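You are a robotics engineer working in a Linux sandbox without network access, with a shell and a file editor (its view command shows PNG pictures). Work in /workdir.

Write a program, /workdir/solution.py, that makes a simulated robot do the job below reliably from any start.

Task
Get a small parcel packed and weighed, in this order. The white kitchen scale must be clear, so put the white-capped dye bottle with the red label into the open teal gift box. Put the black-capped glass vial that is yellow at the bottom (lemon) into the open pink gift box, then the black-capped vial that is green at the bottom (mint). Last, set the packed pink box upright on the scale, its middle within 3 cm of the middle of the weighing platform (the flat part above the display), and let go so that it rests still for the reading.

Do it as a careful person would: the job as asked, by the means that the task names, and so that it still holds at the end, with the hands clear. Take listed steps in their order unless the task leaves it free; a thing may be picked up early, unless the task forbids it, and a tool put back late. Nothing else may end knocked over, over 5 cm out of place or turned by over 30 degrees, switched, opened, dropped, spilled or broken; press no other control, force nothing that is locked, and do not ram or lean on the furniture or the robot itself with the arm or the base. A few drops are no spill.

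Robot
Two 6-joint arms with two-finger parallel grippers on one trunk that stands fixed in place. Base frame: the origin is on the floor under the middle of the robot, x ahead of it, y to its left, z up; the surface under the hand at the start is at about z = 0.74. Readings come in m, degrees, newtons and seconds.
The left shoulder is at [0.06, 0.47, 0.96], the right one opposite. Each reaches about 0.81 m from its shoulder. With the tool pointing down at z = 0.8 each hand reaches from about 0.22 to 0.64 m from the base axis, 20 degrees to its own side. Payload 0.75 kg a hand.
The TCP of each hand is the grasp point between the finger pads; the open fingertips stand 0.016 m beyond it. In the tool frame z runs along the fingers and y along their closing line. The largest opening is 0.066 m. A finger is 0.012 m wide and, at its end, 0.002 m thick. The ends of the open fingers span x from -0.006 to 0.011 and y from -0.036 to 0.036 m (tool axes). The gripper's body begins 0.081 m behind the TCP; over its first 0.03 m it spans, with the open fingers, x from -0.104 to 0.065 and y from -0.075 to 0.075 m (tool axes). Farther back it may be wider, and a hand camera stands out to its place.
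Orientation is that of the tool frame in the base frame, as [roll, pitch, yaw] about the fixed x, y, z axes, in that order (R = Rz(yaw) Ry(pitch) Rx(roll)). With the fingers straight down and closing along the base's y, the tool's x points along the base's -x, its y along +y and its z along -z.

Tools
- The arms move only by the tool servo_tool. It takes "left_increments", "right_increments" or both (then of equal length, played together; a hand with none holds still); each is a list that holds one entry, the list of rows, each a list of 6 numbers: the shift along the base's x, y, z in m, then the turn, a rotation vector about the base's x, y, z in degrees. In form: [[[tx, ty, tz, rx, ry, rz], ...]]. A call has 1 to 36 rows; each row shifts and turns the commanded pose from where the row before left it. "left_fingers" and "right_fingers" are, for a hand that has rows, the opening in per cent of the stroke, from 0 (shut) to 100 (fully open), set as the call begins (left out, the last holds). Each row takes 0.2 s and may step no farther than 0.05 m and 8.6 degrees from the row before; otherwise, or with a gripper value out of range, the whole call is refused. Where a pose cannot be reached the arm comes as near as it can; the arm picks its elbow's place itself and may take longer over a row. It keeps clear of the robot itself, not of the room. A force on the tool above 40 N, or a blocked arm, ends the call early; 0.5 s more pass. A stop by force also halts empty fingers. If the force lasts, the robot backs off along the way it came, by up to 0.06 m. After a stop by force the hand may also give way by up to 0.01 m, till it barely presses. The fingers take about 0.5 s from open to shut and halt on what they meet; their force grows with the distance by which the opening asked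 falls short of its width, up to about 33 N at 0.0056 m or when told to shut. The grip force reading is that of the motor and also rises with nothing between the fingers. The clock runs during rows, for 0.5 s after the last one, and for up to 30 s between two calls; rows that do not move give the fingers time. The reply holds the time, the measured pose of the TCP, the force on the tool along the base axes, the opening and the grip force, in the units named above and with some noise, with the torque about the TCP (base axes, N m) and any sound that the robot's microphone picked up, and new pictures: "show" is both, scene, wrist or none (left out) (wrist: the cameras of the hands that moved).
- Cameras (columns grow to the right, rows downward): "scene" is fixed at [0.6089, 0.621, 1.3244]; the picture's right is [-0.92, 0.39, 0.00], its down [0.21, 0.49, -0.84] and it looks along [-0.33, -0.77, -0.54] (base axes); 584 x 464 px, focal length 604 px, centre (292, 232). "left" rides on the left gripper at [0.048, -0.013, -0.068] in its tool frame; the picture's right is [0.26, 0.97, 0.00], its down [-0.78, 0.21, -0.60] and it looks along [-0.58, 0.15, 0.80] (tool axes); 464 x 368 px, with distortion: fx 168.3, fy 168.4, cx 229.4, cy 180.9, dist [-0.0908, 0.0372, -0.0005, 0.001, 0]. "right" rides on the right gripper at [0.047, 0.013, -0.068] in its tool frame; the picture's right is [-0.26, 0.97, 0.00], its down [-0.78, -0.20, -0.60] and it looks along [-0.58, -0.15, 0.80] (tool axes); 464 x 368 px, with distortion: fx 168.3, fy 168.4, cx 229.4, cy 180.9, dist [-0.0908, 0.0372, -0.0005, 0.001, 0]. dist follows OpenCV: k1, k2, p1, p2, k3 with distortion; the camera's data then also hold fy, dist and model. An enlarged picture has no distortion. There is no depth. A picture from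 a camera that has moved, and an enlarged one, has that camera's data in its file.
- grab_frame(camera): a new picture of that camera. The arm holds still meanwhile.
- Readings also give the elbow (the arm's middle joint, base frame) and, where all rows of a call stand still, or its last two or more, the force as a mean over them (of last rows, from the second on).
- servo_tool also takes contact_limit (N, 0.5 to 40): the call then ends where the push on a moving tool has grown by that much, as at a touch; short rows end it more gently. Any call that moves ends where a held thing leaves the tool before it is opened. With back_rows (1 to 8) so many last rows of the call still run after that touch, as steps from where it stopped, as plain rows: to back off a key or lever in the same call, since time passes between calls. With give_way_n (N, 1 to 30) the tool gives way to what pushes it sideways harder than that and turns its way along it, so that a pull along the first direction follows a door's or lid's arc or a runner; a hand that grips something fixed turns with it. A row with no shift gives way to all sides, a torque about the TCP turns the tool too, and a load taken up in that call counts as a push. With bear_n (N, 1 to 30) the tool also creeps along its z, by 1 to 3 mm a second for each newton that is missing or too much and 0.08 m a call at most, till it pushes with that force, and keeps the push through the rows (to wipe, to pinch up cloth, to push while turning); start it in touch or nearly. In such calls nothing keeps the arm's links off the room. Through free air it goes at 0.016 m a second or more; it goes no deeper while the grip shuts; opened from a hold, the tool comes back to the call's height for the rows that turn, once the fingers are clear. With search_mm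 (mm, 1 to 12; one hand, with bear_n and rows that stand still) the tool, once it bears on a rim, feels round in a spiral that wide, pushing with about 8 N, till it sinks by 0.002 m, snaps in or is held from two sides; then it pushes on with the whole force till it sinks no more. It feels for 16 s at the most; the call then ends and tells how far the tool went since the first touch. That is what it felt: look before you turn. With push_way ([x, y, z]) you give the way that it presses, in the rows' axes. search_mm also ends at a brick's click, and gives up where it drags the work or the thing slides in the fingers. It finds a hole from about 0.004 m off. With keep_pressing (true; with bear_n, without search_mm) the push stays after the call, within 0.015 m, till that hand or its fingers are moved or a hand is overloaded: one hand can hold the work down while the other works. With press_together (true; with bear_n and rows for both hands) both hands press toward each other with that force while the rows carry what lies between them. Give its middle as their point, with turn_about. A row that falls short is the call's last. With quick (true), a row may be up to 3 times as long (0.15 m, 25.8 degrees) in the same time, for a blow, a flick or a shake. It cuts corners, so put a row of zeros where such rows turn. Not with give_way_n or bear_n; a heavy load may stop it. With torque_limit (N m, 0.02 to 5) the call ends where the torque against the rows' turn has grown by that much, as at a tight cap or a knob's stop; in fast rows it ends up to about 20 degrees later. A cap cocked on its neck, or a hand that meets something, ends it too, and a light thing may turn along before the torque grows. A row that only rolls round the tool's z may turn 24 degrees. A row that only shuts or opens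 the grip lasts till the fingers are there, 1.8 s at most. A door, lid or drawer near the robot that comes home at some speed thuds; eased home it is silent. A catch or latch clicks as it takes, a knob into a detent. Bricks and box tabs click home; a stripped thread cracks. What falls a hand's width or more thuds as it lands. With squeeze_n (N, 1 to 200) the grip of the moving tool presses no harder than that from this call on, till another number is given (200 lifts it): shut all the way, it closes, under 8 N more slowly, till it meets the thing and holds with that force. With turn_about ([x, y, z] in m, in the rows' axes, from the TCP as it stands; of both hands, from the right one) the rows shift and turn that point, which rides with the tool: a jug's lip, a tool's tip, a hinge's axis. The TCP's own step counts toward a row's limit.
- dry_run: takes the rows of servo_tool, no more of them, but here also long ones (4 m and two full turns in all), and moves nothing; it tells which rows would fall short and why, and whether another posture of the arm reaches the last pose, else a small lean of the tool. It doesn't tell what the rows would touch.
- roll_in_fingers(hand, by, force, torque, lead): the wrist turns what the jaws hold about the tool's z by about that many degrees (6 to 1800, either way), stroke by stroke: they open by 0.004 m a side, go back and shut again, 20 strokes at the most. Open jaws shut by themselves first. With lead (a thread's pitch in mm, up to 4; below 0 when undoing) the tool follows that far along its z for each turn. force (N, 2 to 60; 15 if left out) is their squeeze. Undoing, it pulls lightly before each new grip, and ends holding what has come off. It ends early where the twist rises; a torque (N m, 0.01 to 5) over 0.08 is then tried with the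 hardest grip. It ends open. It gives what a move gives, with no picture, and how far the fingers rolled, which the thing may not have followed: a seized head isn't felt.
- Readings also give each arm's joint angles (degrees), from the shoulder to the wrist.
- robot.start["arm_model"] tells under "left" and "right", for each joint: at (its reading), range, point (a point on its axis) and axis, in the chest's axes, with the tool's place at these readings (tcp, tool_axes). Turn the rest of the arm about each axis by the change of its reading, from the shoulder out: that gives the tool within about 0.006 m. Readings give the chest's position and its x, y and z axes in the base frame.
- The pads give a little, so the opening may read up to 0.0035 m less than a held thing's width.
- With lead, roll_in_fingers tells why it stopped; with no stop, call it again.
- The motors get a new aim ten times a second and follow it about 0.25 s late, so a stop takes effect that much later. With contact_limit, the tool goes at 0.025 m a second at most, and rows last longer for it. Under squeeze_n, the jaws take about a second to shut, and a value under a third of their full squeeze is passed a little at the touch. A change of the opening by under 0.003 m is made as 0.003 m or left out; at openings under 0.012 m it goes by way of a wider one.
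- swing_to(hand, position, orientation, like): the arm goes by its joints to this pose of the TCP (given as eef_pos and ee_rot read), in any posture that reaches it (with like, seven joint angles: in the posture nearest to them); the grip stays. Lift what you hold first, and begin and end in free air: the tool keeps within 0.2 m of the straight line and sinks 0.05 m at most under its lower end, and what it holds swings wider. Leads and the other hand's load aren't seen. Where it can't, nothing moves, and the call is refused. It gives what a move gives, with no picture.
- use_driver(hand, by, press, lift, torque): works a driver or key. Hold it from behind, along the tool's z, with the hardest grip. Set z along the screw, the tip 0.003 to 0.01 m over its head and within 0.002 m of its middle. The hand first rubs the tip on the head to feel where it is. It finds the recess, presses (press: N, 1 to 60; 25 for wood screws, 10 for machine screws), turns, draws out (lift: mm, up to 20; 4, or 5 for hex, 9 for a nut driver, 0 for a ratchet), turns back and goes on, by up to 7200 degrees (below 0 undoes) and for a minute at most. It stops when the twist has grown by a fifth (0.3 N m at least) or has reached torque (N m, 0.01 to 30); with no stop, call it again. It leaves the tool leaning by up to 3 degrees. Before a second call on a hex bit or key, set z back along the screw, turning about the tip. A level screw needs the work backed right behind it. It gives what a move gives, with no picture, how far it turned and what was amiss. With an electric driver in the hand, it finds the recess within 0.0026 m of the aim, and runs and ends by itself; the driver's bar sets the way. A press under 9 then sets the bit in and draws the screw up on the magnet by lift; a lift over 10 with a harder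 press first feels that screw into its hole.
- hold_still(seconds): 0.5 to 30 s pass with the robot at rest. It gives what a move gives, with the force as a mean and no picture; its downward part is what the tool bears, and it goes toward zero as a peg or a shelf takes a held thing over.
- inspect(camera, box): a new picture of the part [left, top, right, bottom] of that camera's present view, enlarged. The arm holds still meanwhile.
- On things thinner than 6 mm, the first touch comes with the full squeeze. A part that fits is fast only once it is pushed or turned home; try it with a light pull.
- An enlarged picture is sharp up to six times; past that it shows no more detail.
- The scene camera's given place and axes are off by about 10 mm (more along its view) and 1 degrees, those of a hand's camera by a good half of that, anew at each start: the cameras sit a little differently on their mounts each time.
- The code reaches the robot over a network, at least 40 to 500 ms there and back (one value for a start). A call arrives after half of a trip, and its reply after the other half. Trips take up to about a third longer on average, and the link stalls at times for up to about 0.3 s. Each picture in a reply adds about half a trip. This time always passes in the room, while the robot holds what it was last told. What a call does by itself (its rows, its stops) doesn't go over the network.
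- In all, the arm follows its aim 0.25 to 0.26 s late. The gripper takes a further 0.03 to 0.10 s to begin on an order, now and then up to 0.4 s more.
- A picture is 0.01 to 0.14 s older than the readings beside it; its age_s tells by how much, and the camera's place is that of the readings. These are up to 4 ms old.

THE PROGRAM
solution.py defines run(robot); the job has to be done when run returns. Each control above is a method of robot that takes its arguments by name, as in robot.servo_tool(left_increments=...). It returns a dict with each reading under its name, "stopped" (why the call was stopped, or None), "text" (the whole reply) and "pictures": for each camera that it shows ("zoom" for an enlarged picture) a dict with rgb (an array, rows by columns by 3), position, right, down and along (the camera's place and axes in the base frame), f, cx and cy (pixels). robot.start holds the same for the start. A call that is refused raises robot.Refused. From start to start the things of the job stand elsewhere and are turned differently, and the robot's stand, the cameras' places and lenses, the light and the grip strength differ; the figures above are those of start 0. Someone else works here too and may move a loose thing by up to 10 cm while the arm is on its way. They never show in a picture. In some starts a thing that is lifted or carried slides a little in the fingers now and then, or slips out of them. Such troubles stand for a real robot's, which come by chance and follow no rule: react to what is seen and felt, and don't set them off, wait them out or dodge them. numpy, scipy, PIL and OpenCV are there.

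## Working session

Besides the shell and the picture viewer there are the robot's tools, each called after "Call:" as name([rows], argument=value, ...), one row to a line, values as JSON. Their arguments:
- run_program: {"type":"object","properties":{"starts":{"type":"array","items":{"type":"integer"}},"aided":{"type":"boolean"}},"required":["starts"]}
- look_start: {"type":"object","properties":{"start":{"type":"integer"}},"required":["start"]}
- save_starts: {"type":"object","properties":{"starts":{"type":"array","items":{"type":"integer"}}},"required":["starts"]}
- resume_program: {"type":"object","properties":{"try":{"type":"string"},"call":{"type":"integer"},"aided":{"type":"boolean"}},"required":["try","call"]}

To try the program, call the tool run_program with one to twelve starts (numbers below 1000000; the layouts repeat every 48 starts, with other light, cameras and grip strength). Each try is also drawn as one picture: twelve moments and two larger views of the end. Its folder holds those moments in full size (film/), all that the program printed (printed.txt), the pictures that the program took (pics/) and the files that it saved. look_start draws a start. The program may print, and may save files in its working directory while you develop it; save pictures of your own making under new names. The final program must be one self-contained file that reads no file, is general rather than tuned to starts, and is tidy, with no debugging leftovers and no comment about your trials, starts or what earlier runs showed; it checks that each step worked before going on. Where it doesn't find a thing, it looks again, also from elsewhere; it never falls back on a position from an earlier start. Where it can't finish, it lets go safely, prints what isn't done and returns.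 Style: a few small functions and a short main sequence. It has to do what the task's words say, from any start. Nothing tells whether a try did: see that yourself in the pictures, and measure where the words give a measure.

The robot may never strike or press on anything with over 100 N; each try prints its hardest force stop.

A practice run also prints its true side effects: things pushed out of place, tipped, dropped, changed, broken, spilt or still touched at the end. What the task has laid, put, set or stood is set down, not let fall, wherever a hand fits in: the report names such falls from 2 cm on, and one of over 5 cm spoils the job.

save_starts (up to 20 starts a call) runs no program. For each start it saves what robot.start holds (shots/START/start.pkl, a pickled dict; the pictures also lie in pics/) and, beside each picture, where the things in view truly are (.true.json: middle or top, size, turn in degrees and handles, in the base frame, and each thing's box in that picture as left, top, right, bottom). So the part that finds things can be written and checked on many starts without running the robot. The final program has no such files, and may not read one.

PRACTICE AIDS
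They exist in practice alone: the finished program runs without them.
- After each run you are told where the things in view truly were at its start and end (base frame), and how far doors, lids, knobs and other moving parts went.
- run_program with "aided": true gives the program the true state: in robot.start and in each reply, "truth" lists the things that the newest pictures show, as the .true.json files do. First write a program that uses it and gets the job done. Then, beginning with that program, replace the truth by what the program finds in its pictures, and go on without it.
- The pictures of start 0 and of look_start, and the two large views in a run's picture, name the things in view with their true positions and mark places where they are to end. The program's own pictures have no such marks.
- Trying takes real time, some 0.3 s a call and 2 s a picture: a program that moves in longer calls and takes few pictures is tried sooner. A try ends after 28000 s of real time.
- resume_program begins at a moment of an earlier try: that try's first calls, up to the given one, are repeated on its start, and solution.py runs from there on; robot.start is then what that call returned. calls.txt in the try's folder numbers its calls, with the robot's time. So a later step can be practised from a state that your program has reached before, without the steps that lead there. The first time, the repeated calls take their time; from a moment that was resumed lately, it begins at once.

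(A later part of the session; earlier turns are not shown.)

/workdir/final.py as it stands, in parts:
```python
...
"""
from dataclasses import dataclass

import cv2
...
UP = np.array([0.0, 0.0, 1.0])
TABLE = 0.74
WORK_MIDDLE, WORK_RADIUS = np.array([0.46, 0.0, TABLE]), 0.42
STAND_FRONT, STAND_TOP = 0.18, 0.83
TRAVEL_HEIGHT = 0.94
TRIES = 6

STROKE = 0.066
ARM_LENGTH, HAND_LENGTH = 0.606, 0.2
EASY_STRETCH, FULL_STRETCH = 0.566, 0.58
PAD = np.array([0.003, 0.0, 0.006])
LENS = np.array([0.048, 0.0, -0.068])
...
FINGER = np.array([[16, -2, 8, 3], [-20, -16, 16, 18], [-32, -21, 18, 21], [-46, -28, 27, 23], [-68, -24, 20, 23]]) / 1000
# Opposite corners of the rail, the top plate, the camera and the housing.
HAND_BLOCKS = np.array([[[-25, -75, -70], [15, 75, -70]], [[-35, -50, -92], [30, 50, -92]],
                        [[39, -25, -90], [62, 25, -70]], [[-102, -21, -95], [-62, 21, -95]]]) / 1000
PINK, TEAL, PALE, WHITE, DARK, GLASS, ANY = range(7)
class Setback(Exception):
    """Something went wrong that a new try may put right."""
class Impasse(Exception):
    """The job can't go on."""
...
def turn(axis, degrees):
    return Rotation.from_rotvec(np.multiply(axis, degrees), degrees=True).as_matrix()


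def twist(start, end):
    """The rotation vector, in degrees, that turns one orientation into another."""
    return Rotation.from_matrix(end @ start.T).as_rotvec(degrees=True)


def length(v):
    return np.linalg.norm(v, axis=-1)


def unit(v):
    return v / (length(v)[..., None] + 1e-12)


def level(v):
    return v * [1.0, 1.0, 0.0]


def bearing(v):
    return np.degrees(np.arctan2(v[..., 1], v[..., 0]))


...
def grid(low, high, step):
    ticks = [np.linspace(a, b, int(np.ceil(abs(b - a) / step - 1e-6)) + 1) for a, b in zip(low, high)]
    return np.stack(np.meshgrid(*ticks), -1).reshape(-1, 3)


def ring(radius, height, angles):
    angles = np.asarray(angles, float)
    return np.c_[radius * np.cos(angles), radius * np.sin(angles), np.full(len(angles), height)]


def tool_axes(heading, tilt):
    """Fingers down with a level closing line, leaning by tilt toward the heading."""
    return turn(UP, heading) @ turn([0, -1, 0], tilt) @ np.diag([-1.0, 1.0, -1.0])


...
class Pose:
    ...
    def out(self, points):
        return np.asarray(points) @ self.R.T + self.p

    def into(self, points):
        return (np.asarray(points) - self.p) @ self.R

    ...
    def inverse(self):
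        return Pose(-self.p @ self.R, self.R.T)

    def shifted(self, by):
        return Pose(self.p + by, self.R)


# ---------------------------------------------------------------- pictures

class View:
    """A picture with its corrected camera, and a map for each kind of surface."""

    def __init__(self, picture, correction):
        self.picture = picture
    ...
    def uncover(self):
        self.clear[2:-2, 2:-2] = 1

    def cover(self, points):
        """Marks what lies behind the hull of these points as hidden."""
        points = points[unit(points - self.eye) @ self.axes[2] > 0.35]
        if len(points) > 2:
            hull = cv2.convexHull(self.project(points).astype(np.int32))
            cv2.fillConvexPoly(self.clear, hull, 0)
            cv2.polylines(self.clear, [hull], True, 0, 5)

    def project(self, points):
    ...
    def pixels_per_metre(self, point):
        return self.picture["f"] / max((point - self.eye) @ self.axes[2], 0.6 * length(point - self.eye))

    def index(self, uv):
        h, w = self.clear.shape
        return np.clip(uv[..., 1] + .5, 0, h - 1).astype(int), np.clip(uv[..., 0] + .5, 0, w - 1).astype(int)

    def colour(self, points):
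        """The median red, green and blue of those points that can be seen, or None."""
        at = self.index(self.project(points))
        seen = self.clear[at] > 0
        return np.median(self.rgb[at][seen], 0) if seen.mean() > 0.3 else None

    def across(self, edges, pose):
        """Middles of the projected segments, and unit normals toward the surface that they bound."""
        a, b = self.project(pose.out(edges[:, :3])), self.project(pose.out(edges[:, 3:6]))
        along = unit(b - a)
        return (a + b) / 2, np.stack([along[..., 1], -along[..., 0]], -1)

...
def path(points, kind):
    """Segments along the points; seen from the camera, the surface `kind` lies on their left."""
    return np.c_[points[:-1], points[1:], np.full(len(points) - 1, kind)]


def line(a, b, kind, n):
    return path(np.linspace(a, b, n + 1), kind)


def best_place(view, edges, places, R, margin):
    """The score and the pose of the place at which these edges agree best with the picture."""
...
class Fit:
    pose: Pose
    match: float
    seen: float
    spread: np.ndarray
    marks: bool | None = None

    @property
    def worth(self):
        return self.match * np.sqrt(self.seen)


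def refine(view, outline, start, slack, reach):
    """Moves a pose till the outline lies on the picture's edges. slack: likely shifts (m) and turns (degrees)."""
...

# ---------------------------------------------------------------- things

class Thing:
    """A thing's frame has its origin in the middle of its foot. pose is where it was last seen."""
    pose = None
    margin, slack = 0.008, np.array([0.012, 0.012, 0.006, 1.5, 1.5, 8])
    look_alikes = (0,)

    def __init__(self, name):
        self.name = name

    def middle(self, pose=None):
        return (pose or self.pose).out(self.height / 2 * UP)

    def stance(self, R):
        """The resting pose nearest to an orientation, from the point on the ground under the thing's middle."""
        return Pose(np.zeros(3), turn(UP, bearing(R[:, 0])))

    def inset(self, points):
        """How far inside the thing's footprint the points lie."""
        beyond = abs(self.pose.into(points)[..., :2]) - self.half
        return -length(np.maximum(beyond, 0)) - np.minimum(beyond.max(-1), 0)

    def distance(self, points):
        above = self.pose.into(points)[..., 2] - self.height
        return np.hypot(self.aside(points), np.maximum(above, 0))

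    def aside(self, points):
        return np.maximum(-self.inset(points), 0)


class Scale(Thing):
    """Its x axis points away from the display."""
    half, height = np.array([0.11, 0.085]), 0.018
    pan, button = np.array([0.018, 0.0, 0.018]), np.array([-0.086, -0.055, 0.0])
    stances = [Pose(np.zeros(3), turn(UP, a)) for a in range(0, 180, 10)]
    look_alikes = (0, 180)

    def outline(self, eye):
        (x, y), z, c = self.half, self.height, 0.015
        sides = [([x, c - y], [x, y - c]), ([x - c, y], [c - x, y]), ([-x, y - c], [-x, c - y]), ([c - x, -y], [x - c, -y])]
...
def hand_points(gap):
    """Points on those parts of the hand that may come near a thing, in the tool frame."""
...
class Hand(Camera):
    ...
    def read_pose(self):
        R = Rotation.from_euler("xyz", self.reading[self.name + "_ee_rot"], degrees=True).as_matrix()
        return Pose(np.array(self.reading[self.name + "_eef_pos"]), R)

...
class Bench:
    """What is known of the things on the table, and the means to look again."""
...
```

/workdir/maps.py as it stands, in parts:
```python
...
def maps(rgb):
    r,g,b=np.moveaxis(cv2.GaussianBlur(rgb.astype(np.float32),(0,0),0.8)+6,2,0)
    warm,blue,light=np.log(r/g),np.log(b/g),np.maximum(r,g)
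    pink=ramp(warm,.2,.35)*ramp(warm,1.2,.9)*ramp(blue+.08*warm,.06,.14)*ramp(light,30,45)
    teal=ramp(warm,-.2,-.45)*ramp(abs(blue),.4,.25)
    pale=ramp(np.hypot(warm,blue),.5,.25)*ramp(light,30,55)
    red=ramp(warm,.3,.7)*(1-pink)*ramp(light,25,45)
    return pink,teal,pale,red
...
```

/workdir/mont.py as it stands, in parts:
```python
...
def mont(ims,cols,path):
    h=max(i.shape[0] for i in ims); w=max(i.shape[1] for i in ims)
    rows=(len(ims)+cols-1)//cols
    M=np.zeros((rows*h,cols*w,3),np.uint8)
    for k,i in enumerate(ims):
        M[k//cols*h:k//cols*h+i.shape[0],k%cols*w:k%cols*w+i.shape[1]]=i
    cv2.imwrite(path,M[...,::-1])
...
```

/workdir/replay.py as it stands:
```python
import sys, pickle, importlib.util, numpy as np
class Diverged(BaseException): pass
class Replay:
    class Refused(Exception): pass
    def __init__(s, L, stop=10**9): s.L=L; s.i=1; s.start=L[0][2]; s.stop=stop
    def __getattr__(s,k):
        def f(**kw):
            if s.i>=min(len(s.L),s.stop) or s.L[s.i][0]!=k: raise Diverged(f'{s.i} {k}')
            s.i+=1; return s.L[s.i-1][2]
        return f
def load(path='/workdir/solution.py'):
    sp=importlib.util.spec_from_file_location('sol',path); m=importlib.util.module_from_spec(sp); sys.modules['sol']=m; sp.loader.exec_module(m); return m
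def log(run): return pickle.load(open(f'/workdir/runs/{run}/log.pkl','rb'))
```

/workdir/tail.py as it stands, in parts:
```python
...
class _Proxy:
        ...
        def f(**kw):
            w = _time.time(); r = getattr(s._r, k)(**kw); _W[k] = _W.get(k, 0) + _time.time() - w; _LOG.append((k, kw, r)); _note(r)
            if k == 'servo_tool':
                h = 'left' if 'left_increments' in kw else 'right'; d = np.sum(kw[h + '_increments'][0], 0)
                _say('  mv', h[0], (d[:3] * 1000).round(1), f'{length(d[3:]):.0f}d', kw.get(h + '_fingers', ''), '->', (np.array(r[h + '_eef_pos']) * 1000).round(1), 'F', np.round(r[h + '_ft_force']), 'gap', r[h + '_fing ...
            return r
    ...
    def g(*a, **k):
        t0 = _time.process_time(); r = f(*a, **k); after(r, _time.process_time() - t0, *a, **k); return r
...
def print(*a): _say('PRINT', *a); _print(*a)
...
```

View /workdir/v/w.png

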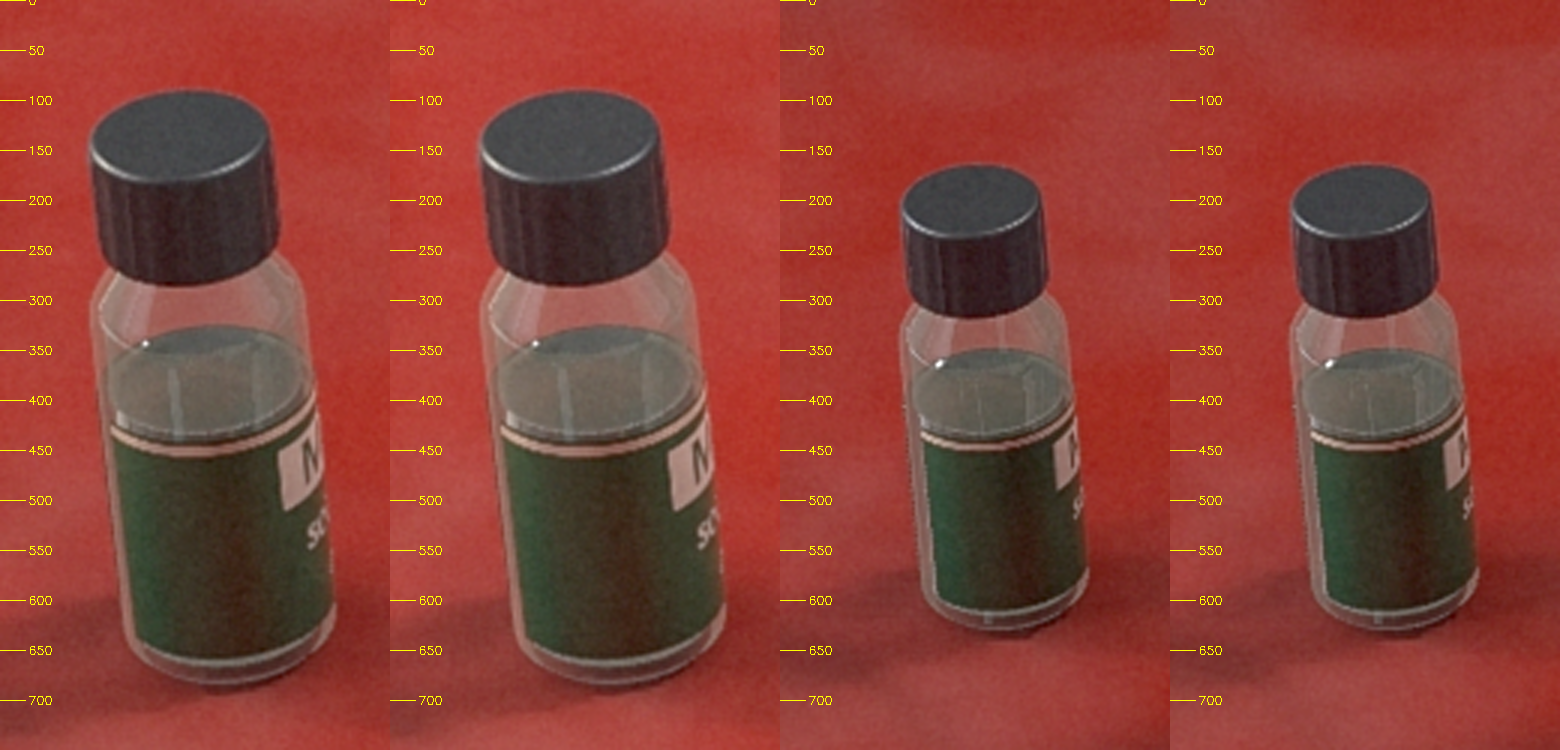

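```bash
cd /workdir && python3 - <<'E'
from replay import *; from mont import mont; import cv2
ims=[cv2.imread(f'runs/009_start1/film/{n}')[...,::-1] for n in('09_104s.png','10_117s.png','11_127s.png')]
print(ims[0].shape); mont(ims,3,'v/w.png')
L=log('009_start1')
for i,(c,kw,r) in enumerate(L):
    for t in r.get('truth',[]):
        if 'lemon' in t['name'] and i>64: print(i,c,r['t'],{k:v for k,v in t.items() if k!='box'})
E
grep -h TRUTH runs/00[789]*/dev.txt | cut -c1-160; ls runs/005_start1 runs/004_start4
```

```text
(400, 640, 3)
65 servo_tool 114.1 {'name': 'lemon scent vial', 'centre': [0.481, 0.019, 0.768], 'size': [0.021, 0.021, 0.056], 'yaw': -92.0, 'tilt': 2, 'foot_top_z': [0.74, 0.796]}
66 servo_tool 116.5 {'name': 'lemon scent vial', 'centre': [0.447, -0.006, 0.75], 'size': [0.021, 0.021, 0.056], 'yaw': -49.0, 'tilt': 91, 'foot_top_z': [0.736, 0.764]}
67 servo_tool 119.3 {'name': 'lemon scent vial', 'centre': [0.447, -0.006, 0.75], 'size': [0.021, 0.021, 0.056], 'yaw': -49.0, 'tilt': 91, 'foot_top_z': [0.736, 0.764]}
68 servo_tool 120.7 {'name': 'lemon scent vial', 'centre': [0.447, -0.006, 0.75], 'size': [0.021, 0.021, 0.056], 'yaw': -49.0, 'tilt': 91, 'foot_top_z': [0.736, 0.764]}
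69 servo_tool 125.0 {'name': 'lemon scent vial', 'centre': [0.447, -0.006, 0.75], 'size': [0.021, 0.021, 0.056], 'yaw': -49.0, 'tilt': 91, 'foot_top_z': [0.736, 0.764]}
70 servo_tool 126.4 {'name': 'lemon scent vial', 'centre': [0.447, -0.006, 0.75], 'size': [0.021, 0.021, 0.056], 'yaw': -49.0, 'tilt': 91, 'foot_top_z': [0.736, 0.764]}
[63] TRUTH moved lemon vial [0.48, 0.02, 0.768] -> [0.481, 0.022, 0.768] [0.74, 0.796]
[77] TRUTH moved lemon vial [0.331, -0.086, 0.795] -> [0.33, -0.086, 0.772] [0.744, 0.799]
[151] TRUTH moved lemon vial [0.329, -0.086, 0.772] -> [0.328, -0.082, 0.772] [0.744, 0.8]
[151] TRUTH moved mint vial [0.35, -0.072, 0.772] -> [0.351, -0.067, 0.772] [0.744, 0.8]
[42] TRUTH moved dye bottle [0.595, 0.218, 0.799] -> [0.596, 0.218, 0.778] [0.744, 0.812]
[131] TRUTH moved mint vial [0.376, 0.013, 0.772] -> [0.379, 0.013, 0.772] [0.744, 0.799]
[150] TRUTH moved lemon vial [0.405, -0.02, 0.772] -> [0.41, -0.017, 0.772] [0.744, 0.799]
[150] TRUTH moved pink box [0.386, 0.005, 0.788] -> [0.391, 0.009, 0.788] [0.74, 0.837]
[150] TRUTH moved mint vial [0.379, 0.013, 0.772] -> [0.384, 0.017, 0.772] [0.744, 0.799]
[152] TRUTH moved lemon vial [0.41, -0.017, 0.772] -> [0.403, -0.009, 0.791] [0.763, 0.82]
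[152] TRUTH moved mint vial [0.384, 0.017, 0.772] -> [0.377, 0.025, 0.793] [0.765, 0.821]
[153] TRUTH moved lemon vial [0.403, -0.009, 0.791] -> [0.411, -0.015, 0.829] [0.8, 0.857]
[153] TRUTH moved mint vial [0.377, 0.025, 0.793] -> [0.384, 0.019, 0.827] [0.799, 0.856]
[154] TRUTH moved lemon vial [0.411, -0.015, 0.829] -> [0.436, 0.185, 0.83] [0.802, 0.858]
[154] TRUTH moved mint vial [0.384, 0.019, 0.827] -> [0.393, 0.187, 0.83] [0.802, 0.858]
[155] TRUTH moved lemon vial [0.436, 0.185, 0.83] -> [0.435, 0.189, 0.822] [0.794, 0.851]
[155] TRUTH moved mint vial [0.393, 0.187, 0.83] -> [0.392, 0.191, 0.821] [0.793, 0.849]
[156] TRUTH moved lemon vial [0.435, 0.189, 0.822] -> [0.437, 0.188, 0.815] [0.786, 0.843]
[156] TRUTH moved mint vial [0.392, 0.191, 0.821] -> [0.394, 0.19, 0.813] [0.785, 0.841]
[157] TRUTH moved lemon vial [0.437, 0.188, 0.815] -> [0.435, 0.19, 0.803] [0.775, 0.831]
[157] TRUTH moved mint vial [0.394, 0.19, 0.813] -> [0.392, 0.192, 0.802] [0.774, 0.83]
[158] TRUTH moved lemon vial [0.435, 0.19, 0.803] -> [0.436, 0.189, 0.8] [0.772, 0.828]
[158] TRUTH moved mint vial [0.392, 0.192, 0.802] -> [0.393, 0.191, 0.799] [0.771, 0.828]
[159] TRUTH moved lemon vial [0.436, 0.189, 0.8] -> [0.436, 0.189, 0.798] [0.769, 0.826]
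[159] TRUTH moved mint vial [0.393, 0.191, 0.799] -> [0.393, 0.191, 0.797] [0.769, 0.825]
[160] TRUTH moved lemon vial [0.436, 0.189, 0.798] -> [0.436, 0.189, 0.795] [0.767, 0.823]
[160] TRUTH moved mint vial [0.393, 0.191, 0.797] -> [0.393, 0.191, 0.794] [0.766, 0.822]
[161] TRUTH moved lemon vial [0.436, 0.189, 0.795] -> [0.436, 0.189, 0.792] [0.764, 0.82]
[161] TRUTH moved mint vial [0.393, 0.191, 0.794] -> [0.393, 0.191, 0.791] [0.763, 0.819]
runs/004_start4:
calls.txt
film
film.png
log.pkl
pics
printed.txt
solution.py

runs/005_start1:
calls.txt
film
film.png
log.pkl
pics
printed.txt
solution.py
```

View /workdir/v/w.png

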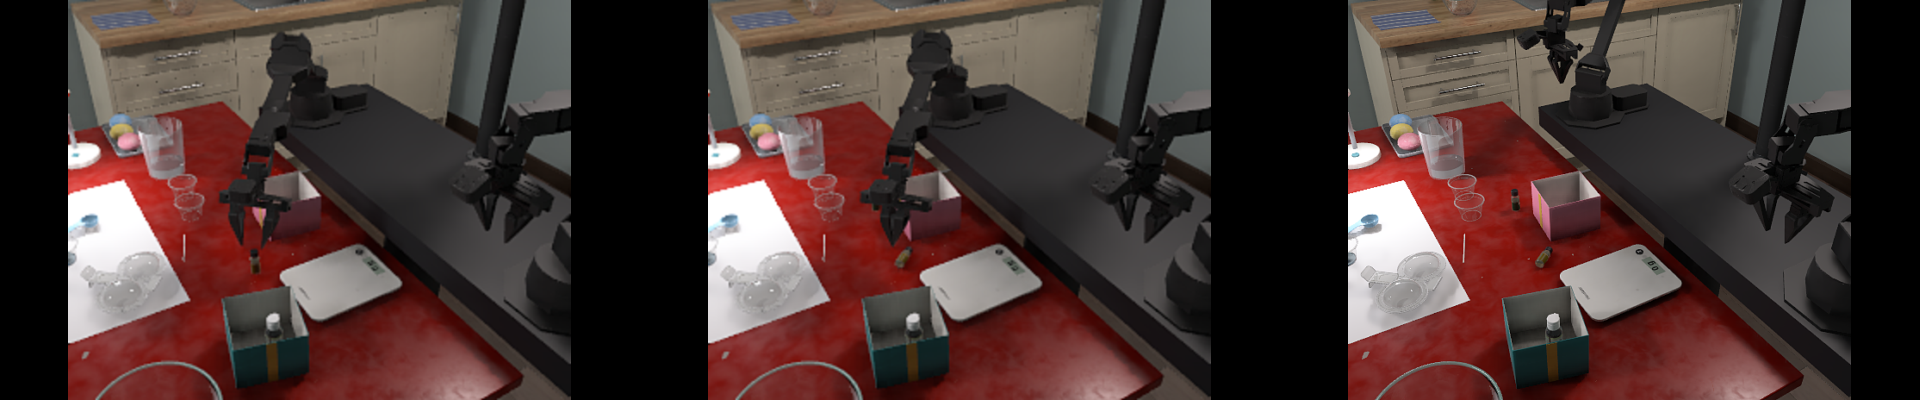

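```bash
cd /workdir && cat > t14.py <<'E'
from replay import *; from mont import mont; import cv2
S=load('/workdir/final.py')
class R0:
    def __init__(s,st): s.start=st
ims=[]
for s in (0,3,7):
    st=pickle.load(open(f'shots/{s}/start.pkl','rb')); b=S.Bench(R0(st))
    v=S.View(st['pictures']['scene'],S.Pose(np.zeros(3),np.eye(3)))
    for h in b.hands:
        T=h.read_pose(); c=v.project(T.out([0,0,-.04])); k=2.6
        M=np.array([[k,0,260-k*c[0]],[0,k,220-k*c[1]]]); im=cv2.warpAffine((255*np.clip(v.picture['rgb']/140,0,1)**.7).astype(np.uint8),M,(520,440),flags=cv2.INTER_CUBIC)
        for u in v.project(T.out(S.hand_points(.066))): cv2.circle(im,tuple(np.round(M@[*u,1]).astype(int)),1,(0,255,0),-1)
        ims.append(im)
mont(ims,3,'v/w.png')
E
python3 t14.py
```

```text
(no output)
```

View /workdir/v/w.png

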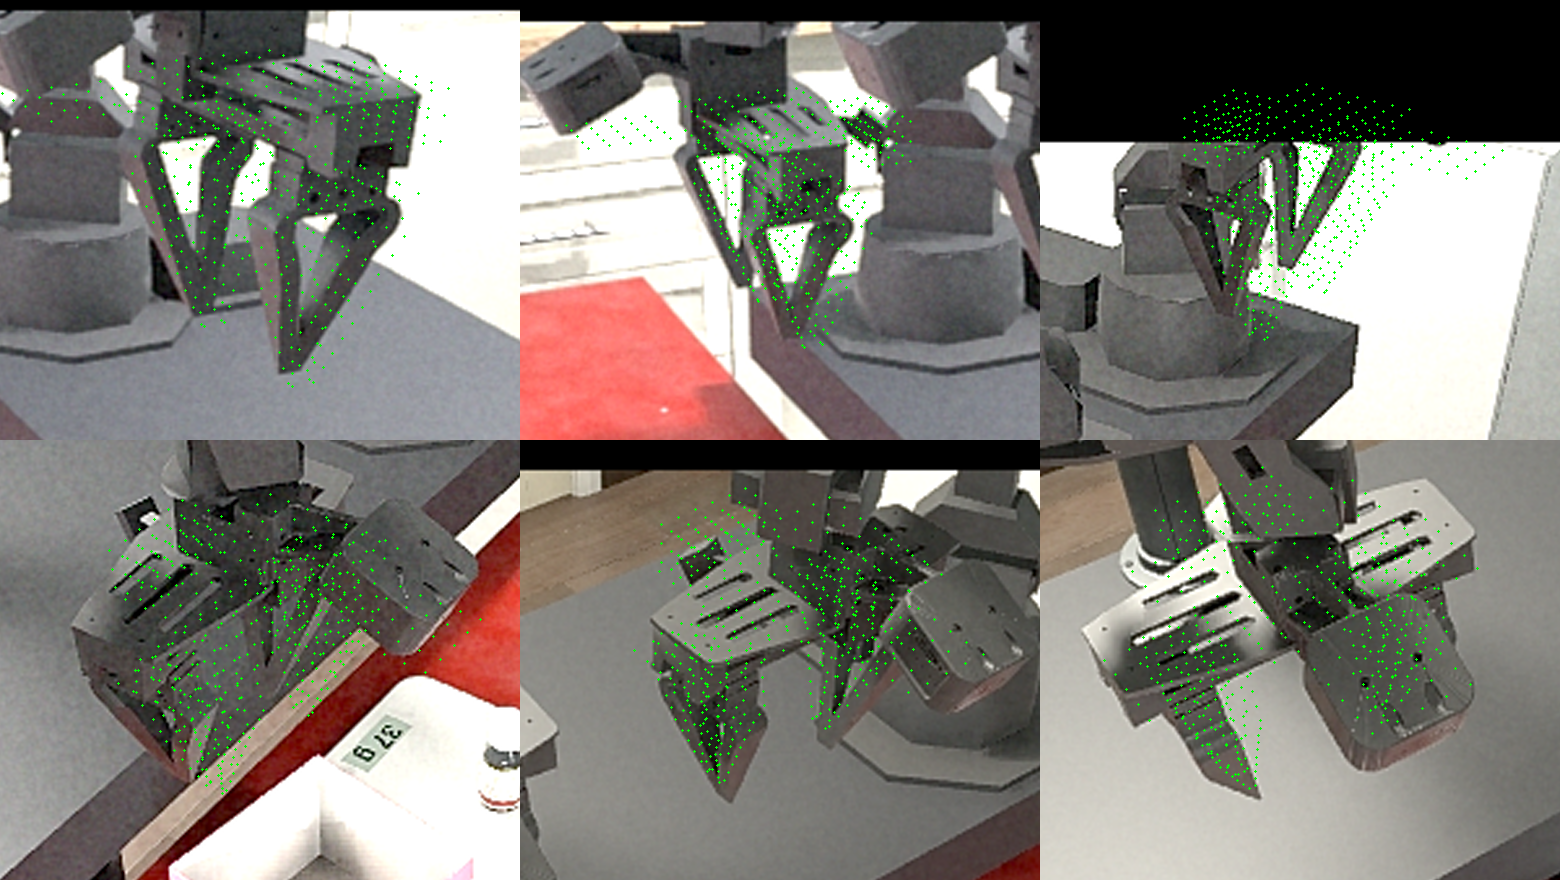

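```bash
cd /workdir && cp final.py final_v1.py && python3 - <<'E'
s=open('final_v1.py').read()
head=s[:s.index('# ---------------------------------------------------------------- things')]
head=head.replace('''from dataclasses import dataclass
''','''from contextlib import suppress
from dataclasses import dataclass
from functools import cache
''')
head=head.replace('''WORK_MIDDLE, WORK_RADIUS = np.array([0.46, 0.0, TABLE]), 0.42
''','''WORK_MIDDLE, WORK_RADIUS = np.array([0.46, 0.0, TABLE]), 0.42
NEARBY = 0.12
''').replace('TRIES = 6','TRIES = 9')
head=head.replace('PAD = np.array([0.003, 0.0, 0.006])','PAD = np.array([0.003, 0.0, 0.008])')
head=head.replace('[[[-25, -75, -70], [15, 75, -70]]','[[[-25, -75, -72], [15, 75, -72]]')
head=head.replace('''def tool_axes(heading, tilt):
    """Fingers down with a level closing line, leaning by tilt toward the heading."""
    return turn(UP, heading) @ turn([0, -1, 0], tilt) @ np.diag([-1.0, 1.0, -1.0])
''','''def tool_axes(heading, tilt, bank=0):
    """Fingers down, leaning by tilt toward the heading and by bank to its side."""
    return turn(UP, heading) @ turn([1, 0, 0], bank) @ turn([0, -1, 0], tilt) @ np.diag([-1.0, 1.0, -1.0])


def heading_of(R):
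    return bearing(R[:, 1]) - 90


def pinch(value, fine, limit):
    """A cost that starts where a value stops being fine, and is 1 at its limit."""
    return np.maximum((value - fine) / (limit - fine), 0) ** 4
''')
head=head.replace('''        return Pose(self.p + by, self.R)
''','''        return Pose(self.p + by, self.R)

    def at_height(self, z):
        return self.shifted((z - self.p[2]) * UP)

    def backed_off(self):
        """A pose at travel height from which the hand's camera sees where the fingers will be."""
        return self.shifted(self.R[:, 2] * (TRAVEL_HEIGHT - self.p[2]) / min(self.R[2, 2], -0.8)).at_height(TRAVEL_HEIGHT)
''')
head=head.replace('''    marks: bool | None = None
''','''    marks: bool | None = None  # whether the thing's own marks show; None where they are out of sight
''')
body='''# ---------------------------------------------------------------- things

class Thing:
    """A thing's frame has its origin in the middle of its foot. pose is where it was last seen."""
    margin, slack = 0.008, np.array([0.012, 0.012, 0.006, 1.5, 1.5, 8])
    look_alikes = (0,)

    def __init__(self, name):
        self.name, self.pose, self.contents = name, None, []

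    def seen_at(self, pose):
        self.pose = pose

    def middle(self, pose=None):
        return (pose or self.pose).out(self.height / 2 * UP)

    def stance(self, R):
        """The resting pose nearest to an orientation, from the point on the ground under the thing's middle."""
        return Pose(np.zeros(3), turn(UP, bearing(R[:, 0])))

    def searches(self):
        """Sets of stances in which to look for the thing, each with the margin (m) by which its edges may be off."""
        yield [self.stance(turn(UP, angle)) for angle in range(0, self.symmetry, 10)], self.margin

    def inset(self, points):
        """How far inside the thing's footprint the points lie."""
        beyond = abs(self.pose.into(points)[..., :2]) - self.half
        return -length(np.maximum(beyond, 0)) - np.minimum(beyond.max(-1), 0)

    def aside(self, points):
        return -self.inset(points)

    def distance(self, points):
        """How far the points are from the thing; below zero within it."""
        aside, above = self.aside(points), self.pose.into(points)[..., 2] - self.height
        return np.hypot(np.maximum(aside, 0), np.maximum(above, 0)) + np.minimum(np.maximum(aside, above), 0)

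    def grasp(self, point, R):
        """The tool's pose for a grip at a point of the thing, with the fingertips kept off the ground."""
        tool = Pose(self.pose.out(point) - R @ PAD, R)
        spare = tool.out(hand_points(self.opening))[:, 2].min() - self.pose.out(self.surface())[:, 2].min()
        return tool.shifted(max(0.003 - spare, 0) * UP)


class Scale(Thing):
    """Its x axis points away from the display."""
    half, height = np.array([0.11, 0.085]), 0.018
    pan, button = np.array([0.018, 0.0, 0.018]), np.array([-0.086, -0.055, 0.0])
    symmetry, look_alikes = 180, (0, 180)

    def outline(self, eye):
        (x, y), z, c = self.half, self.height, 0.015
        sides = [([x, c - y], [x, y - c]), ([x - c, y], [c - x, y]), ([-x, y - c], [-x, c - y]), ([c - x, -y], [x - c, -y])]
        facing = np.array([eye[0] - x, eye[1] - y, -eye[0] - x, -eye[1] - y]) > 0
        rim = [line([*a, z - 0.005 * near], [*b, z - 0.005 * near], WHITE, 14) for (a, b), near in zip(sides, facing)]
        button = path(ring(0.009, z, np.linspace(0, 2 * np.pi, 11)) + self.button, DARK)
        display = [line([-0.074, -0.027, z], [-0.074, 0.027, z], DARK, 5), line([-0.097, 0.027, z], [-0.097, -0.027, z], DARK, 5)]
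        return np.vstack(rim + display + [button])

    def shows(self, view, pose):
        """Whether the button and the display are dark on a white top."""
        angles = np.arange(12) * np.pi / 6
        parts = [ring(0.005, 0, angles) + self.button, ring(0.014, 0, angles) + self.button,
                 grid([-0.092, -0.022, 0], [-0.079, 0.022, 0], 0.005), grid([-0.092, 0.04, 0], [-0.079, 0.07, 0], 0.005)]
        colours = [view.colour(pose.out(part + self.height * UP)) for part in parts]
        if all(c is not None for c in colours):
            button, by_button, display, by_display = colours
            return bool(button[1] < 0.75 * by_button[1] and display[0] < 0.92 * by_display[0] < 1.4 * by_display[1])

    def spots(self):
        return self.pose.out([self.pan]), 0.0

    def bears(self, box):
        """Whether the box stands upright on the middle of the platform."""
        miss = box.pose.p - self.pose.out(self.pan)
        return length(level(miss)) < 0.018 and abs(miss[2]) < 0.012 and box.pose.R[2, 2] > 0.99


class Box(Thing):
    half, height, floor = np.array([0.0655, 0.0655]), 0.097, 0.004
    corners = half[0] * np.array([[1, -1, 0], [1, 1, 0], [-1, 1, 0], [-1, -1, 0]])
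    walls = list(zip(corners, np.roll(corners, -1, 0)))
    symmetry = 90
    width, opening = 0.002, 0.034

    def __init__(self, name, colour):
        super().__init__(name)
        self.colour = colour

    def seen_at(self, pose):
        """Takes the box to have turned as little as its looks allow, and its contents to have gone along."""
        if self.pose:
            quarters = round(bearing(self.pose.R.T @ pose.R[:, 0]) / 90)
            pose = Pose(pose.p, pose.R @ turn(UP, -90 * quarters))
        for thing in self.contents:
            thing.pose = pose * self.pose.inverse() * thing.pose
        self.pose = pose

    def outline(self, eye):
        facing = np.array([eye[0], eye[1], -eye[0], -eye[1]]) > self.half[0] + 0.06 * (eye[2] - self.height)
        top, parts = self.height * UP, []
        for i, (a, b) in enumerate(self.walls):
            parts.append(line(a + top, b + top, PALE, 14))
            if facing[i]:
                parts += [line(b + top, a + top, self.colour, 6), line(a, b, self.colour, 6)]
                if not facing[i - 1]:
                    parts.append(line(a + top, a, self.colour, 6))
                if not facing[(i + 1) % 4]:
                    parts.append(line(b, b + top, self.colour, 6))
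        return np.vstack(parts)

    def shows(self, view, pose):
        """Whether the outer walls have the box's colour."""
        eye = pose.into(view.eye)
        points = [a + (b - a) * along + height * UP for a, b in self.walls if unit(eye - a) @ unit(a + b) > 0.12
                  for along in (0.12, 0.22, 0.32, 0.68, 0.78, 0.88) for height in (0.025, 0.05, 0.075)]
        at = view.index(view.project(pose.out(np.reshape(points, (-1, 3)))))
        if view.clear[at].sum() > 7:
            return bool(np.average(view.maps[at + (self.colour,)] > 0.3, weights=view.clear[at]) > 0.4)

    def aside(self, points):
        """The box counts as hollow for a set of points of which the first lies in it or on its wall."""
        inset = self.inset(points)
        return np.where(inset[..., :1] > -0.008, abs(inset), -inset)

    def surface(self):
        return np.vstack([np.linspace(a, b, 10) + z * UP for a, b in self.walls for z in (0, self.height)])

    def screens(self, eye, point):
        """The walls whose planes lie between the eye and a point."""
        eye, point = self.pose.into([eye, point])
        return [self.pose.out(grid(a, b + self.height * UP, 0.015)) for a, b in self.walls
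                if ((eye - a) @ (a + b)) * ((point - a) @ (a + b)) < 0]

    def grips(self):
        """Sets of like grips, each as a point in the thing's frame, the tool's orientation and a cost."""
        for a, b in self.walls:
            point, along = (a + b) / 2 + (self.height - 0.013) * UP, bearing(self.pose.R @ (b - a))
            yield from ([(point, tool_axes(along + back, tilt), 0)] for back in (0, 180) for tilt in TILTS)

    def spots(self):
        """Places on the floor, and a cost that keeps them a little off the middle, so that a second thing has room."""
        spots = grid([-0.032, -0.032, self.floor], [0.032, 0.032, self.floor], 0.008)
        return self.pose.out(spots), 0.1 * ((length(level(spots)) - 0.02) / 0.02) ** 2

    def bears(self, thing):
        return self.inset(thing.middle()) > 0.004


def lying(R):
    return R[2, 2] < 0.8


class Flask(Thing):
    """A thing that is round about its z axis; it stands, or lies on its side.

    sides: radius, lower and upper height, surface and number of segments of each straight part of the outline.
    arcs: radius, height, surface, on which side that lies (1: above), and whether the thing ends there.
    """
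    margin, slack = 0.002, np.array([0.008, 0.008, 0.004, 1.5, 1.5, 8])

    def stance(self, R):
        if not lying(R):
            return Pose(np.zeros(3), np.eye(3))
        R = turn(UP, bearing(R[:, 2])) @ turn([0, 1, 0], 90)
        return Pose(self.radius * UP - self.height / 2 * R[:, 2], R)

    def searches(self):
        yield [self.stance(np.eye(3))], self.margin
        yield [self.stance(turn(UP, angle) @ turn([0, 1, 0], 90)) for angle in range(0, 360, 15)], 1.6 * self.margin

    def outline(self, eye):
        toward, away = np.arctan2(eye[1], eye[0]), length(level(eye))
        parts = []
        for r, low, high, kind, n in self.sides:
            if away > 1.5 * r:
                a, b = ring(r, 0, toward + np.arccos(r / away) * np.array([1, -1]))
                parts += [line(a + low * UP, a + high * UP, kind, n), line(b + high * UP, b + low * UP, kind, n)]
        for r, h, kind, way, at_end in self.arcs:
            if at_end and (eye[2] - h) * way < 0:
                parts.append(path(ring(r, h, toward + np.pi + np.linspace(-1.5, 1.5, 11) * -way), kind))
            else:
                parts.append(path(ring(r, h, toward + np.linspace(-1.2, 1.2, 9) * way), kind))
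        return np.vstack(parts)

    def aside(self, points):
        q = self.pose.into(points)
        return np.maximum(length(level(q)) - self.radius, -q[..., 2])

    def surface(self):
        return np.vstack([ring(self.radius, z, np.arange(12) * np.pi / 6) for z in np.linspace(0, self.height, 4)])

    def band(self, view, pose, radius, low, high):
        """The colour of the side that faces the camera, between two heights."""
        angles = np.radians(bearing(pose.into(view.eye)) + np.linspace(-50, 50, 9))
        return view.colour(pose.out(np.vstack([ring(radius, z, angles) for z in np.linspace(low, high, 4)])))

    def grips(self):
        """By the cap if it stands, else across the body."""
        if lying(self.pose.R):
            along = bearing(self.pose.R[:, 2])
            yield [(0.42 * self.height * UP, tool_axes(along + back + skew, tilt, bank), pinch(abs(skew), 0, 40) + pinch(abs(bank), 0, 22))
                   for back in (0, 180) for skew in range(-30, 31, 10) for tilt in range(-16, 41, 8) for bank in range(-18, 19, 6)]
        else:
            yield from ([(self.grip_height * UP, tool_axes(heading, tilt), 0) for heading in range(0, 360, 12)] for tilt in TILTS)


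class Vial(Flask):
    radius, height, grip_height = 0.0105, 0.059, 0.0515
    width, opening = 0.018, 0.044
    sides = [(.0105, .002, .038, GLASS, 9), (.009, .047, .058, GLASS, 5)]
    arcs = [(.0105, .001, GLASS, 1, True), (.009, .0465, DARK, 1, False), (.0088, .059, GLASS, -1, True)]

    def __init__(self, name, yellow):
        super().__init__(name)
        self.yellow = yellow

    def shows(self, view, pose):
        """Whether the cap is dark and the label has this vial's colour."""
        label, shoulder, cap = (self.band(view, pose, *band) for band in
                                ((.0105, .003, .010), (.0105, .027, .034), (.009, .049, .056)))
        if label is not None and shoulder is not None and cap is not None:
            return bool(cap[1] < 0.8 * shoulder[1] and (label[2] < 0.52 * label[1]) == self.yellow)


class Bottle(Flask):
    radius, height, grip_height = 0.0155, 0.0775, 0.067
    width, opening = 0.023, 0.052
    sides = [(.0156, .006, .043, ANY, 8), (.0115, .06, .076, ANY, 5)]
    arcs = [(.014, .001, DARK, 1, True), (.0157, .0132, GLASS, 1, False), (.0157, .0432, DARK, 1, False),
            (.0115, .058, DARK, -1, False), (.0112, .0775, ANY, -1, True)]

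    def shows(self, view, pose):
        """Whether a white cap sits on a dark shoulder."""
        shoulder, cap = self.band(view, pose, .014, .0445, .047), self.band(view, pose, .0115, .061, .072)
        if shoulder is not None and cap is not None:
            return bool(cap[1] > 1.4 * shoulder[1] and cap[0] < 1.5 * cap[1])


# ---------------------------------------------------------------- cameras and hands

def finger_sections(gap, side):
    return np.array([[[x, side * (gap / 2 + y), z] for x in (x0, x1) for y in (0, thick)] for z, x0, x1, thick in FINGER])


@cache
def hand_points(gap):
    """The point between the pads, then points on those parts of the hand that may come near a thing, in the tool frame."""
    depths = np.arange(-0.068, 0.0161, 0.007)
    x0, x1, thick = (np.interp(depths, FINGER[::-1, 0], FINGER[::-1, i]) for i in (1, 2, 3))
    fingers = [grid([a, side * gap / 2, z], [b, side * (gap / 2 + t), z], 0.014)
               for z, a, b, t in zip(depths, x0, x1, thick) for side in (1, -1)]
    return np.vstack([PAD - [0, 0, 0.06]] + fingers + [grid(low, high, 0.011) for low, high in HAND_BLOCKS])


class Camera:
    def __init__(self, robot, name):
        self.robot, self.name = robot, name
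        self.offset = np.zeros(3)
        self.doubt = 2.5

    def view(self):
        return View(self.robot.grab_frame(camera=self.name)["pictures"][self.name], self.correction())

    def close_up(self, view, point):
        """An enlarged picture of what the view shows round a point."""
        size = np.array(view.clear.shape[::-1])
        part = size * np.clip(0.14 * view.pixels_per_metre(point) / size[1], 0.17, 0.5)
        corner = np.clip(view.project(point) - part / 2, 0, size - part)
        box = [int(v) for v in (*corner, *(corner + part))]
        return View(self.robot.inspect(camera=self.name, box=box)["pictures"]["zoom"], self.correction())


class SceneCamera(Camera):
    def __init__(self, robot, hands):
        super().__init__(robot, "scene")
        self.hands = hands

    def correction(self):
        return Pose(self.offset, np.eye(3))

    def screens(self):
        return [part for hand in self.hands for part in hand.screens() + hand.arm()]


class Hand(Camera):
    """An arm with its gripper and its camera. load is what it holds, hold that thing's pose in the tool frame."""

    def __init__(self, robot, name, side):
        super().__init__(robot, name)
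        self.reading = robot.start
        self.shoulder = np.array([0.06, 0.47 * side, 0.96])
        self.rest = Pose(np.array([0.2, 0.4 * side, 1.0]), tool_axes(0, 0))
        self.lookouts = [Pose(np.array([x, y * side, z]), tool_axes(-heading * side, tilt)) for x, y, z, heading, tilt in
                         ((0.33, 0.16, 0.98, 30, 12), (0.28, 0.06, 0.98, 60, 15), (0.48, 0.24, 0.98, 70, 15))]
        self.lean, self.rise = np.zeros(3), 0.0
        self.load = self.hold = self.taken_at = None
        self.measure_mount()

    def read_pose(self):
        R = Rotation.from_euler("xyz", self.reading[self.name + "_ee_rot"], degrees=True).as_matrix()
        return Pose(np.array(self.reading[self.name + "_eef_pos"]), R)

    def gap(self):
        return self.reading[self.name + "_finger_gap"]

    def pose(self):
        """The read pose, corrected by the lean and the rise that the arm shows in its own plane."""
        read = self.read_pose()
        lean = turn(UP, bearing(read.p - self.shoulder)) @ self.lean
        return Pose(read.p + self.rise * UP, turn(lean, 1) @ read.R)

    def correction(self):
        return self.pose() * Pose(self.offset, np.eye(3)) * self.read_pose().inverse()

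    def screens(self):
        """Sets of points whose hulls hold the fingers and a flask between them."""
        tool = self.pose()
        sections = [finger_sections(self.gap(), side) for side in (1, -1)]
        parts = [tool.out(np.linspace(a, b, 4).reshape(-1, 3)) for s in sections for a, b in zip(s, s[1:])]
        if isinstance(self.load, Flask):
            parts.append(self.load.pose.out(self.load.surface() * [1.2, 1.2, 1]))
        return parts

    def arm(self):
        """Sets of points whose hulls hold the rest of the hand and the arm."""
        tool, cube = self.pose(), grid([-0.03] * 3, [0.03] * 3, 0.06)
        joints = [tool.out(-0.1 * UP), tool.out(-HAND_LENGTH * UP), self.reading[self.name + "_elbow"], self.shoulder]
        blocks = np.vstack([grid(low, high - 0.02 * UP, 0.2) for low, high in HAND_BLOCKS])
        return [tool.out(blocks)] + [np.vstack([a + cube, b + cube]) for a, b in zip(joints, joints[1:])]

    def measure_mount(self):
        """Finds where the camera sits on the hand from how the open fingers show in its picture."""
        view, tool = View(self.reading["pictures"][self.name], self.correction()), self.pose()
        corners = np.array([[15.6, 17.6, -20], [8, 3, 16], [8, 0, 16], [-1.3, 0, 16], [-17.8, 4.4, -30]]) / 1000 + [0, STROKE / 2, 0]
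        pairs, mirror = ((0, 1, 16), (2, 3, 6), (3, 4, 16)), [1, -1, 1]
        edges = np.vstack([line(corners[a], corners[b], DARK, n) for a, b, n in pairs]
                          + [line(corners[b] * mirror, corners[a] * mirror, DARK, n) for a, b, n in pairs])
        _, rough = best_place(view, edges, tool.out(grid([-0.015] * 3, [0.015] * 3, 0.0015)), tool.R, 0.001)
        fit = refine(view, lambda eye: edges, rough, np.array([.003, .003, .003, .3, .3, .3]), 0.002)
        self.offset = -tool.into(fit.pose.p) if fit.match > 0.5 else np.zeros(3)

    def measure_lean(self, fits):
        """Finds the arm's lean and rise from things that stand upright on the table."""
        tool, rows, misses = self.pose(), [], []
        for fit in fits:
            (x, y, _), axis = fit.pose.p - tool.p, fit.pose.R[:, 2]
            doubt = np.hypot([*np.radians(fit.spread[3:5]), fit.spread[2]], [0.01, 0.01, 0.002])
            rows.append(np.array([[1, 0, 0], [0, 1, 0], [y, -x, 1]]) / doubt[:, None])
            misses.append(np.array([axis[1], -axis[0], TABLE - fit.pose.p[2]]) / doubt)
        about_x, about_y, rise = np.linalg.lstsq(np.vstack(rows), np.hstack(misses), rcond=None)[0]
        self.lean = self.lean + np.degrees([about_x, about_y, 0]) @ turn(UP, bearing(tool.p - self.shoulder))
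        self.rise += rise
        self.doubt = 1

    def faces(self, point):
        return length(level(point - self.pose().p)) < 0.3

    def lookouts_over(self, point):
        """Poses from which the camera looks down on a point from its left and from its right."""
        way = level(point - self.shoulder)
        place = level(self.shoulder) + unit(way) * min(length(way), 0.62) + 0.8 * UP
        return [Pose(place, tool_axes(bearing(way) + swing, 14)).backed_off() for swing in (-50, 50)]

    def posture(self, p, R):
        """How far the arm is stretched (m), its wrist bent and its hand turned out of the arm's plane (degrees)."""
        wrist = p - HAND_LENGTH * R[:, 2] - self.shoulder
        stretch = length(wrist)
        pitch = np.arcsin(wrist[..., 2] / stretch) - np.arccos(np.minimum(stretch / ARM_LENGTH, 1))
        bend = np.degrees(np.arcsin(np.sin(pitch) * (unit(level(wrist)) @ R[:, 2]) - np.cos(pitch) * R[2, 2]))
        return stretch, bend, abs((heading_of(R) - bearing(wrist) + 180) % 360 - 180)

    def within_reach(self, goal):
        """The goal, leaned outward as far as the arm needs to get there."""
        hinge = unit(np.cross(goal.p - self.shoulder, UP))
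        limit = np.interp(goal.p[2], [0.86, 0.9], [FULL_STRETCH, EASY_STRETCH])
        leaned = [turn(hinge, lean) @ goal.R for lean in range(45)]
        return Pose(goal.p, next((R for R in leaned if self.posture(goal.p, R)[0] < limit), leaned[-1]))

    def step(self, shift=np.zeros(3), rotation=np.zeros(3), gap=None, pace=0.02):
        n = int(np.clip(np.ceil(max(length(shift) / pace, length(rotation) / 7)), 1, 36))
        orders = {self.name + "_increments": [[(np.r_[shift, rotation] / n).tolist()] * n]}
        if gap is not None:
            orders[self.name + "_fingers"] = 100 * gap / STROKE
        self.reading = self.robot.servo_tool(**orders)
        if self.load:
            self.load.pose = self.pose() * self.hold
            if not self.holds(self.load):
                lost, self.load = self.load, None
                raise Setback(f"the {lost.name} has slipped out")
        if self.reading["stopped"]:
            raise Setback(f"the {self.name} hand was stopped: {self.reading['stopped']}")

    def go(self, goal, near):
        """Moves to a pose in free air, making up for the arm's lag."""
        goal = self.within_reach(goal)
        for _ in range(6):
            now = self.pose()
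            shift, rotation = goal.p - now.p, twist(now.R, goal.R)
            if length(level(shift)) < near and -0.025 < shift[2] < 0.012 and length(rotation) < 4:
                return
            self.step(shift, rotation, pace=0.025 if self.load else 0.04)
        if length(goal.p - self.pose().p) > near + 0.02:
            raise Setback(f"the {self.name} hand doesn't get to its place")

    def sink(self, goal, near):
        """Moves down to a pose. It never goes back up, which would turn the friction in the joints round."""
        goal = self.within_reach(goal)
        for _ in range(7):
            now = self.pose()
            shift, rotation = goal.p - now.p, twist(now.R, goal.R)
            if length(level(shift)) < near and shift[2] > -near and length(rotation) < 3:
                return
            shift[2] = min(shift[2] + (0.002 if shift[2] < -0.012 else 0), 0)
            self.step(shift, rotation)
            if self.reading[self.name + "_ft_force"][2] > 16:
                raise Setback(f"something is in the way of the {self.name} hand")

    def lift(self, height):
        """Moves straight up till the hand is at least that high."""
        goal = self.within_reach(self.pose().at_height(height + 0.008))
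        for slack in (0.02, 0.004, 0.004, 0.004, 0.004):
            now = self.pose()
            if now.p[2] > height - 0.013:
                return
            self.step(((goal.p - now.p)[2] + slack) * UP, twist(now.R, goal.R))

    def travel(self, goal, height=TRAVEL_HEIGHT, near=0.015):
        """Goes up to that height and over to a pose; a wide turn goes by way of the wrist's middle position."""
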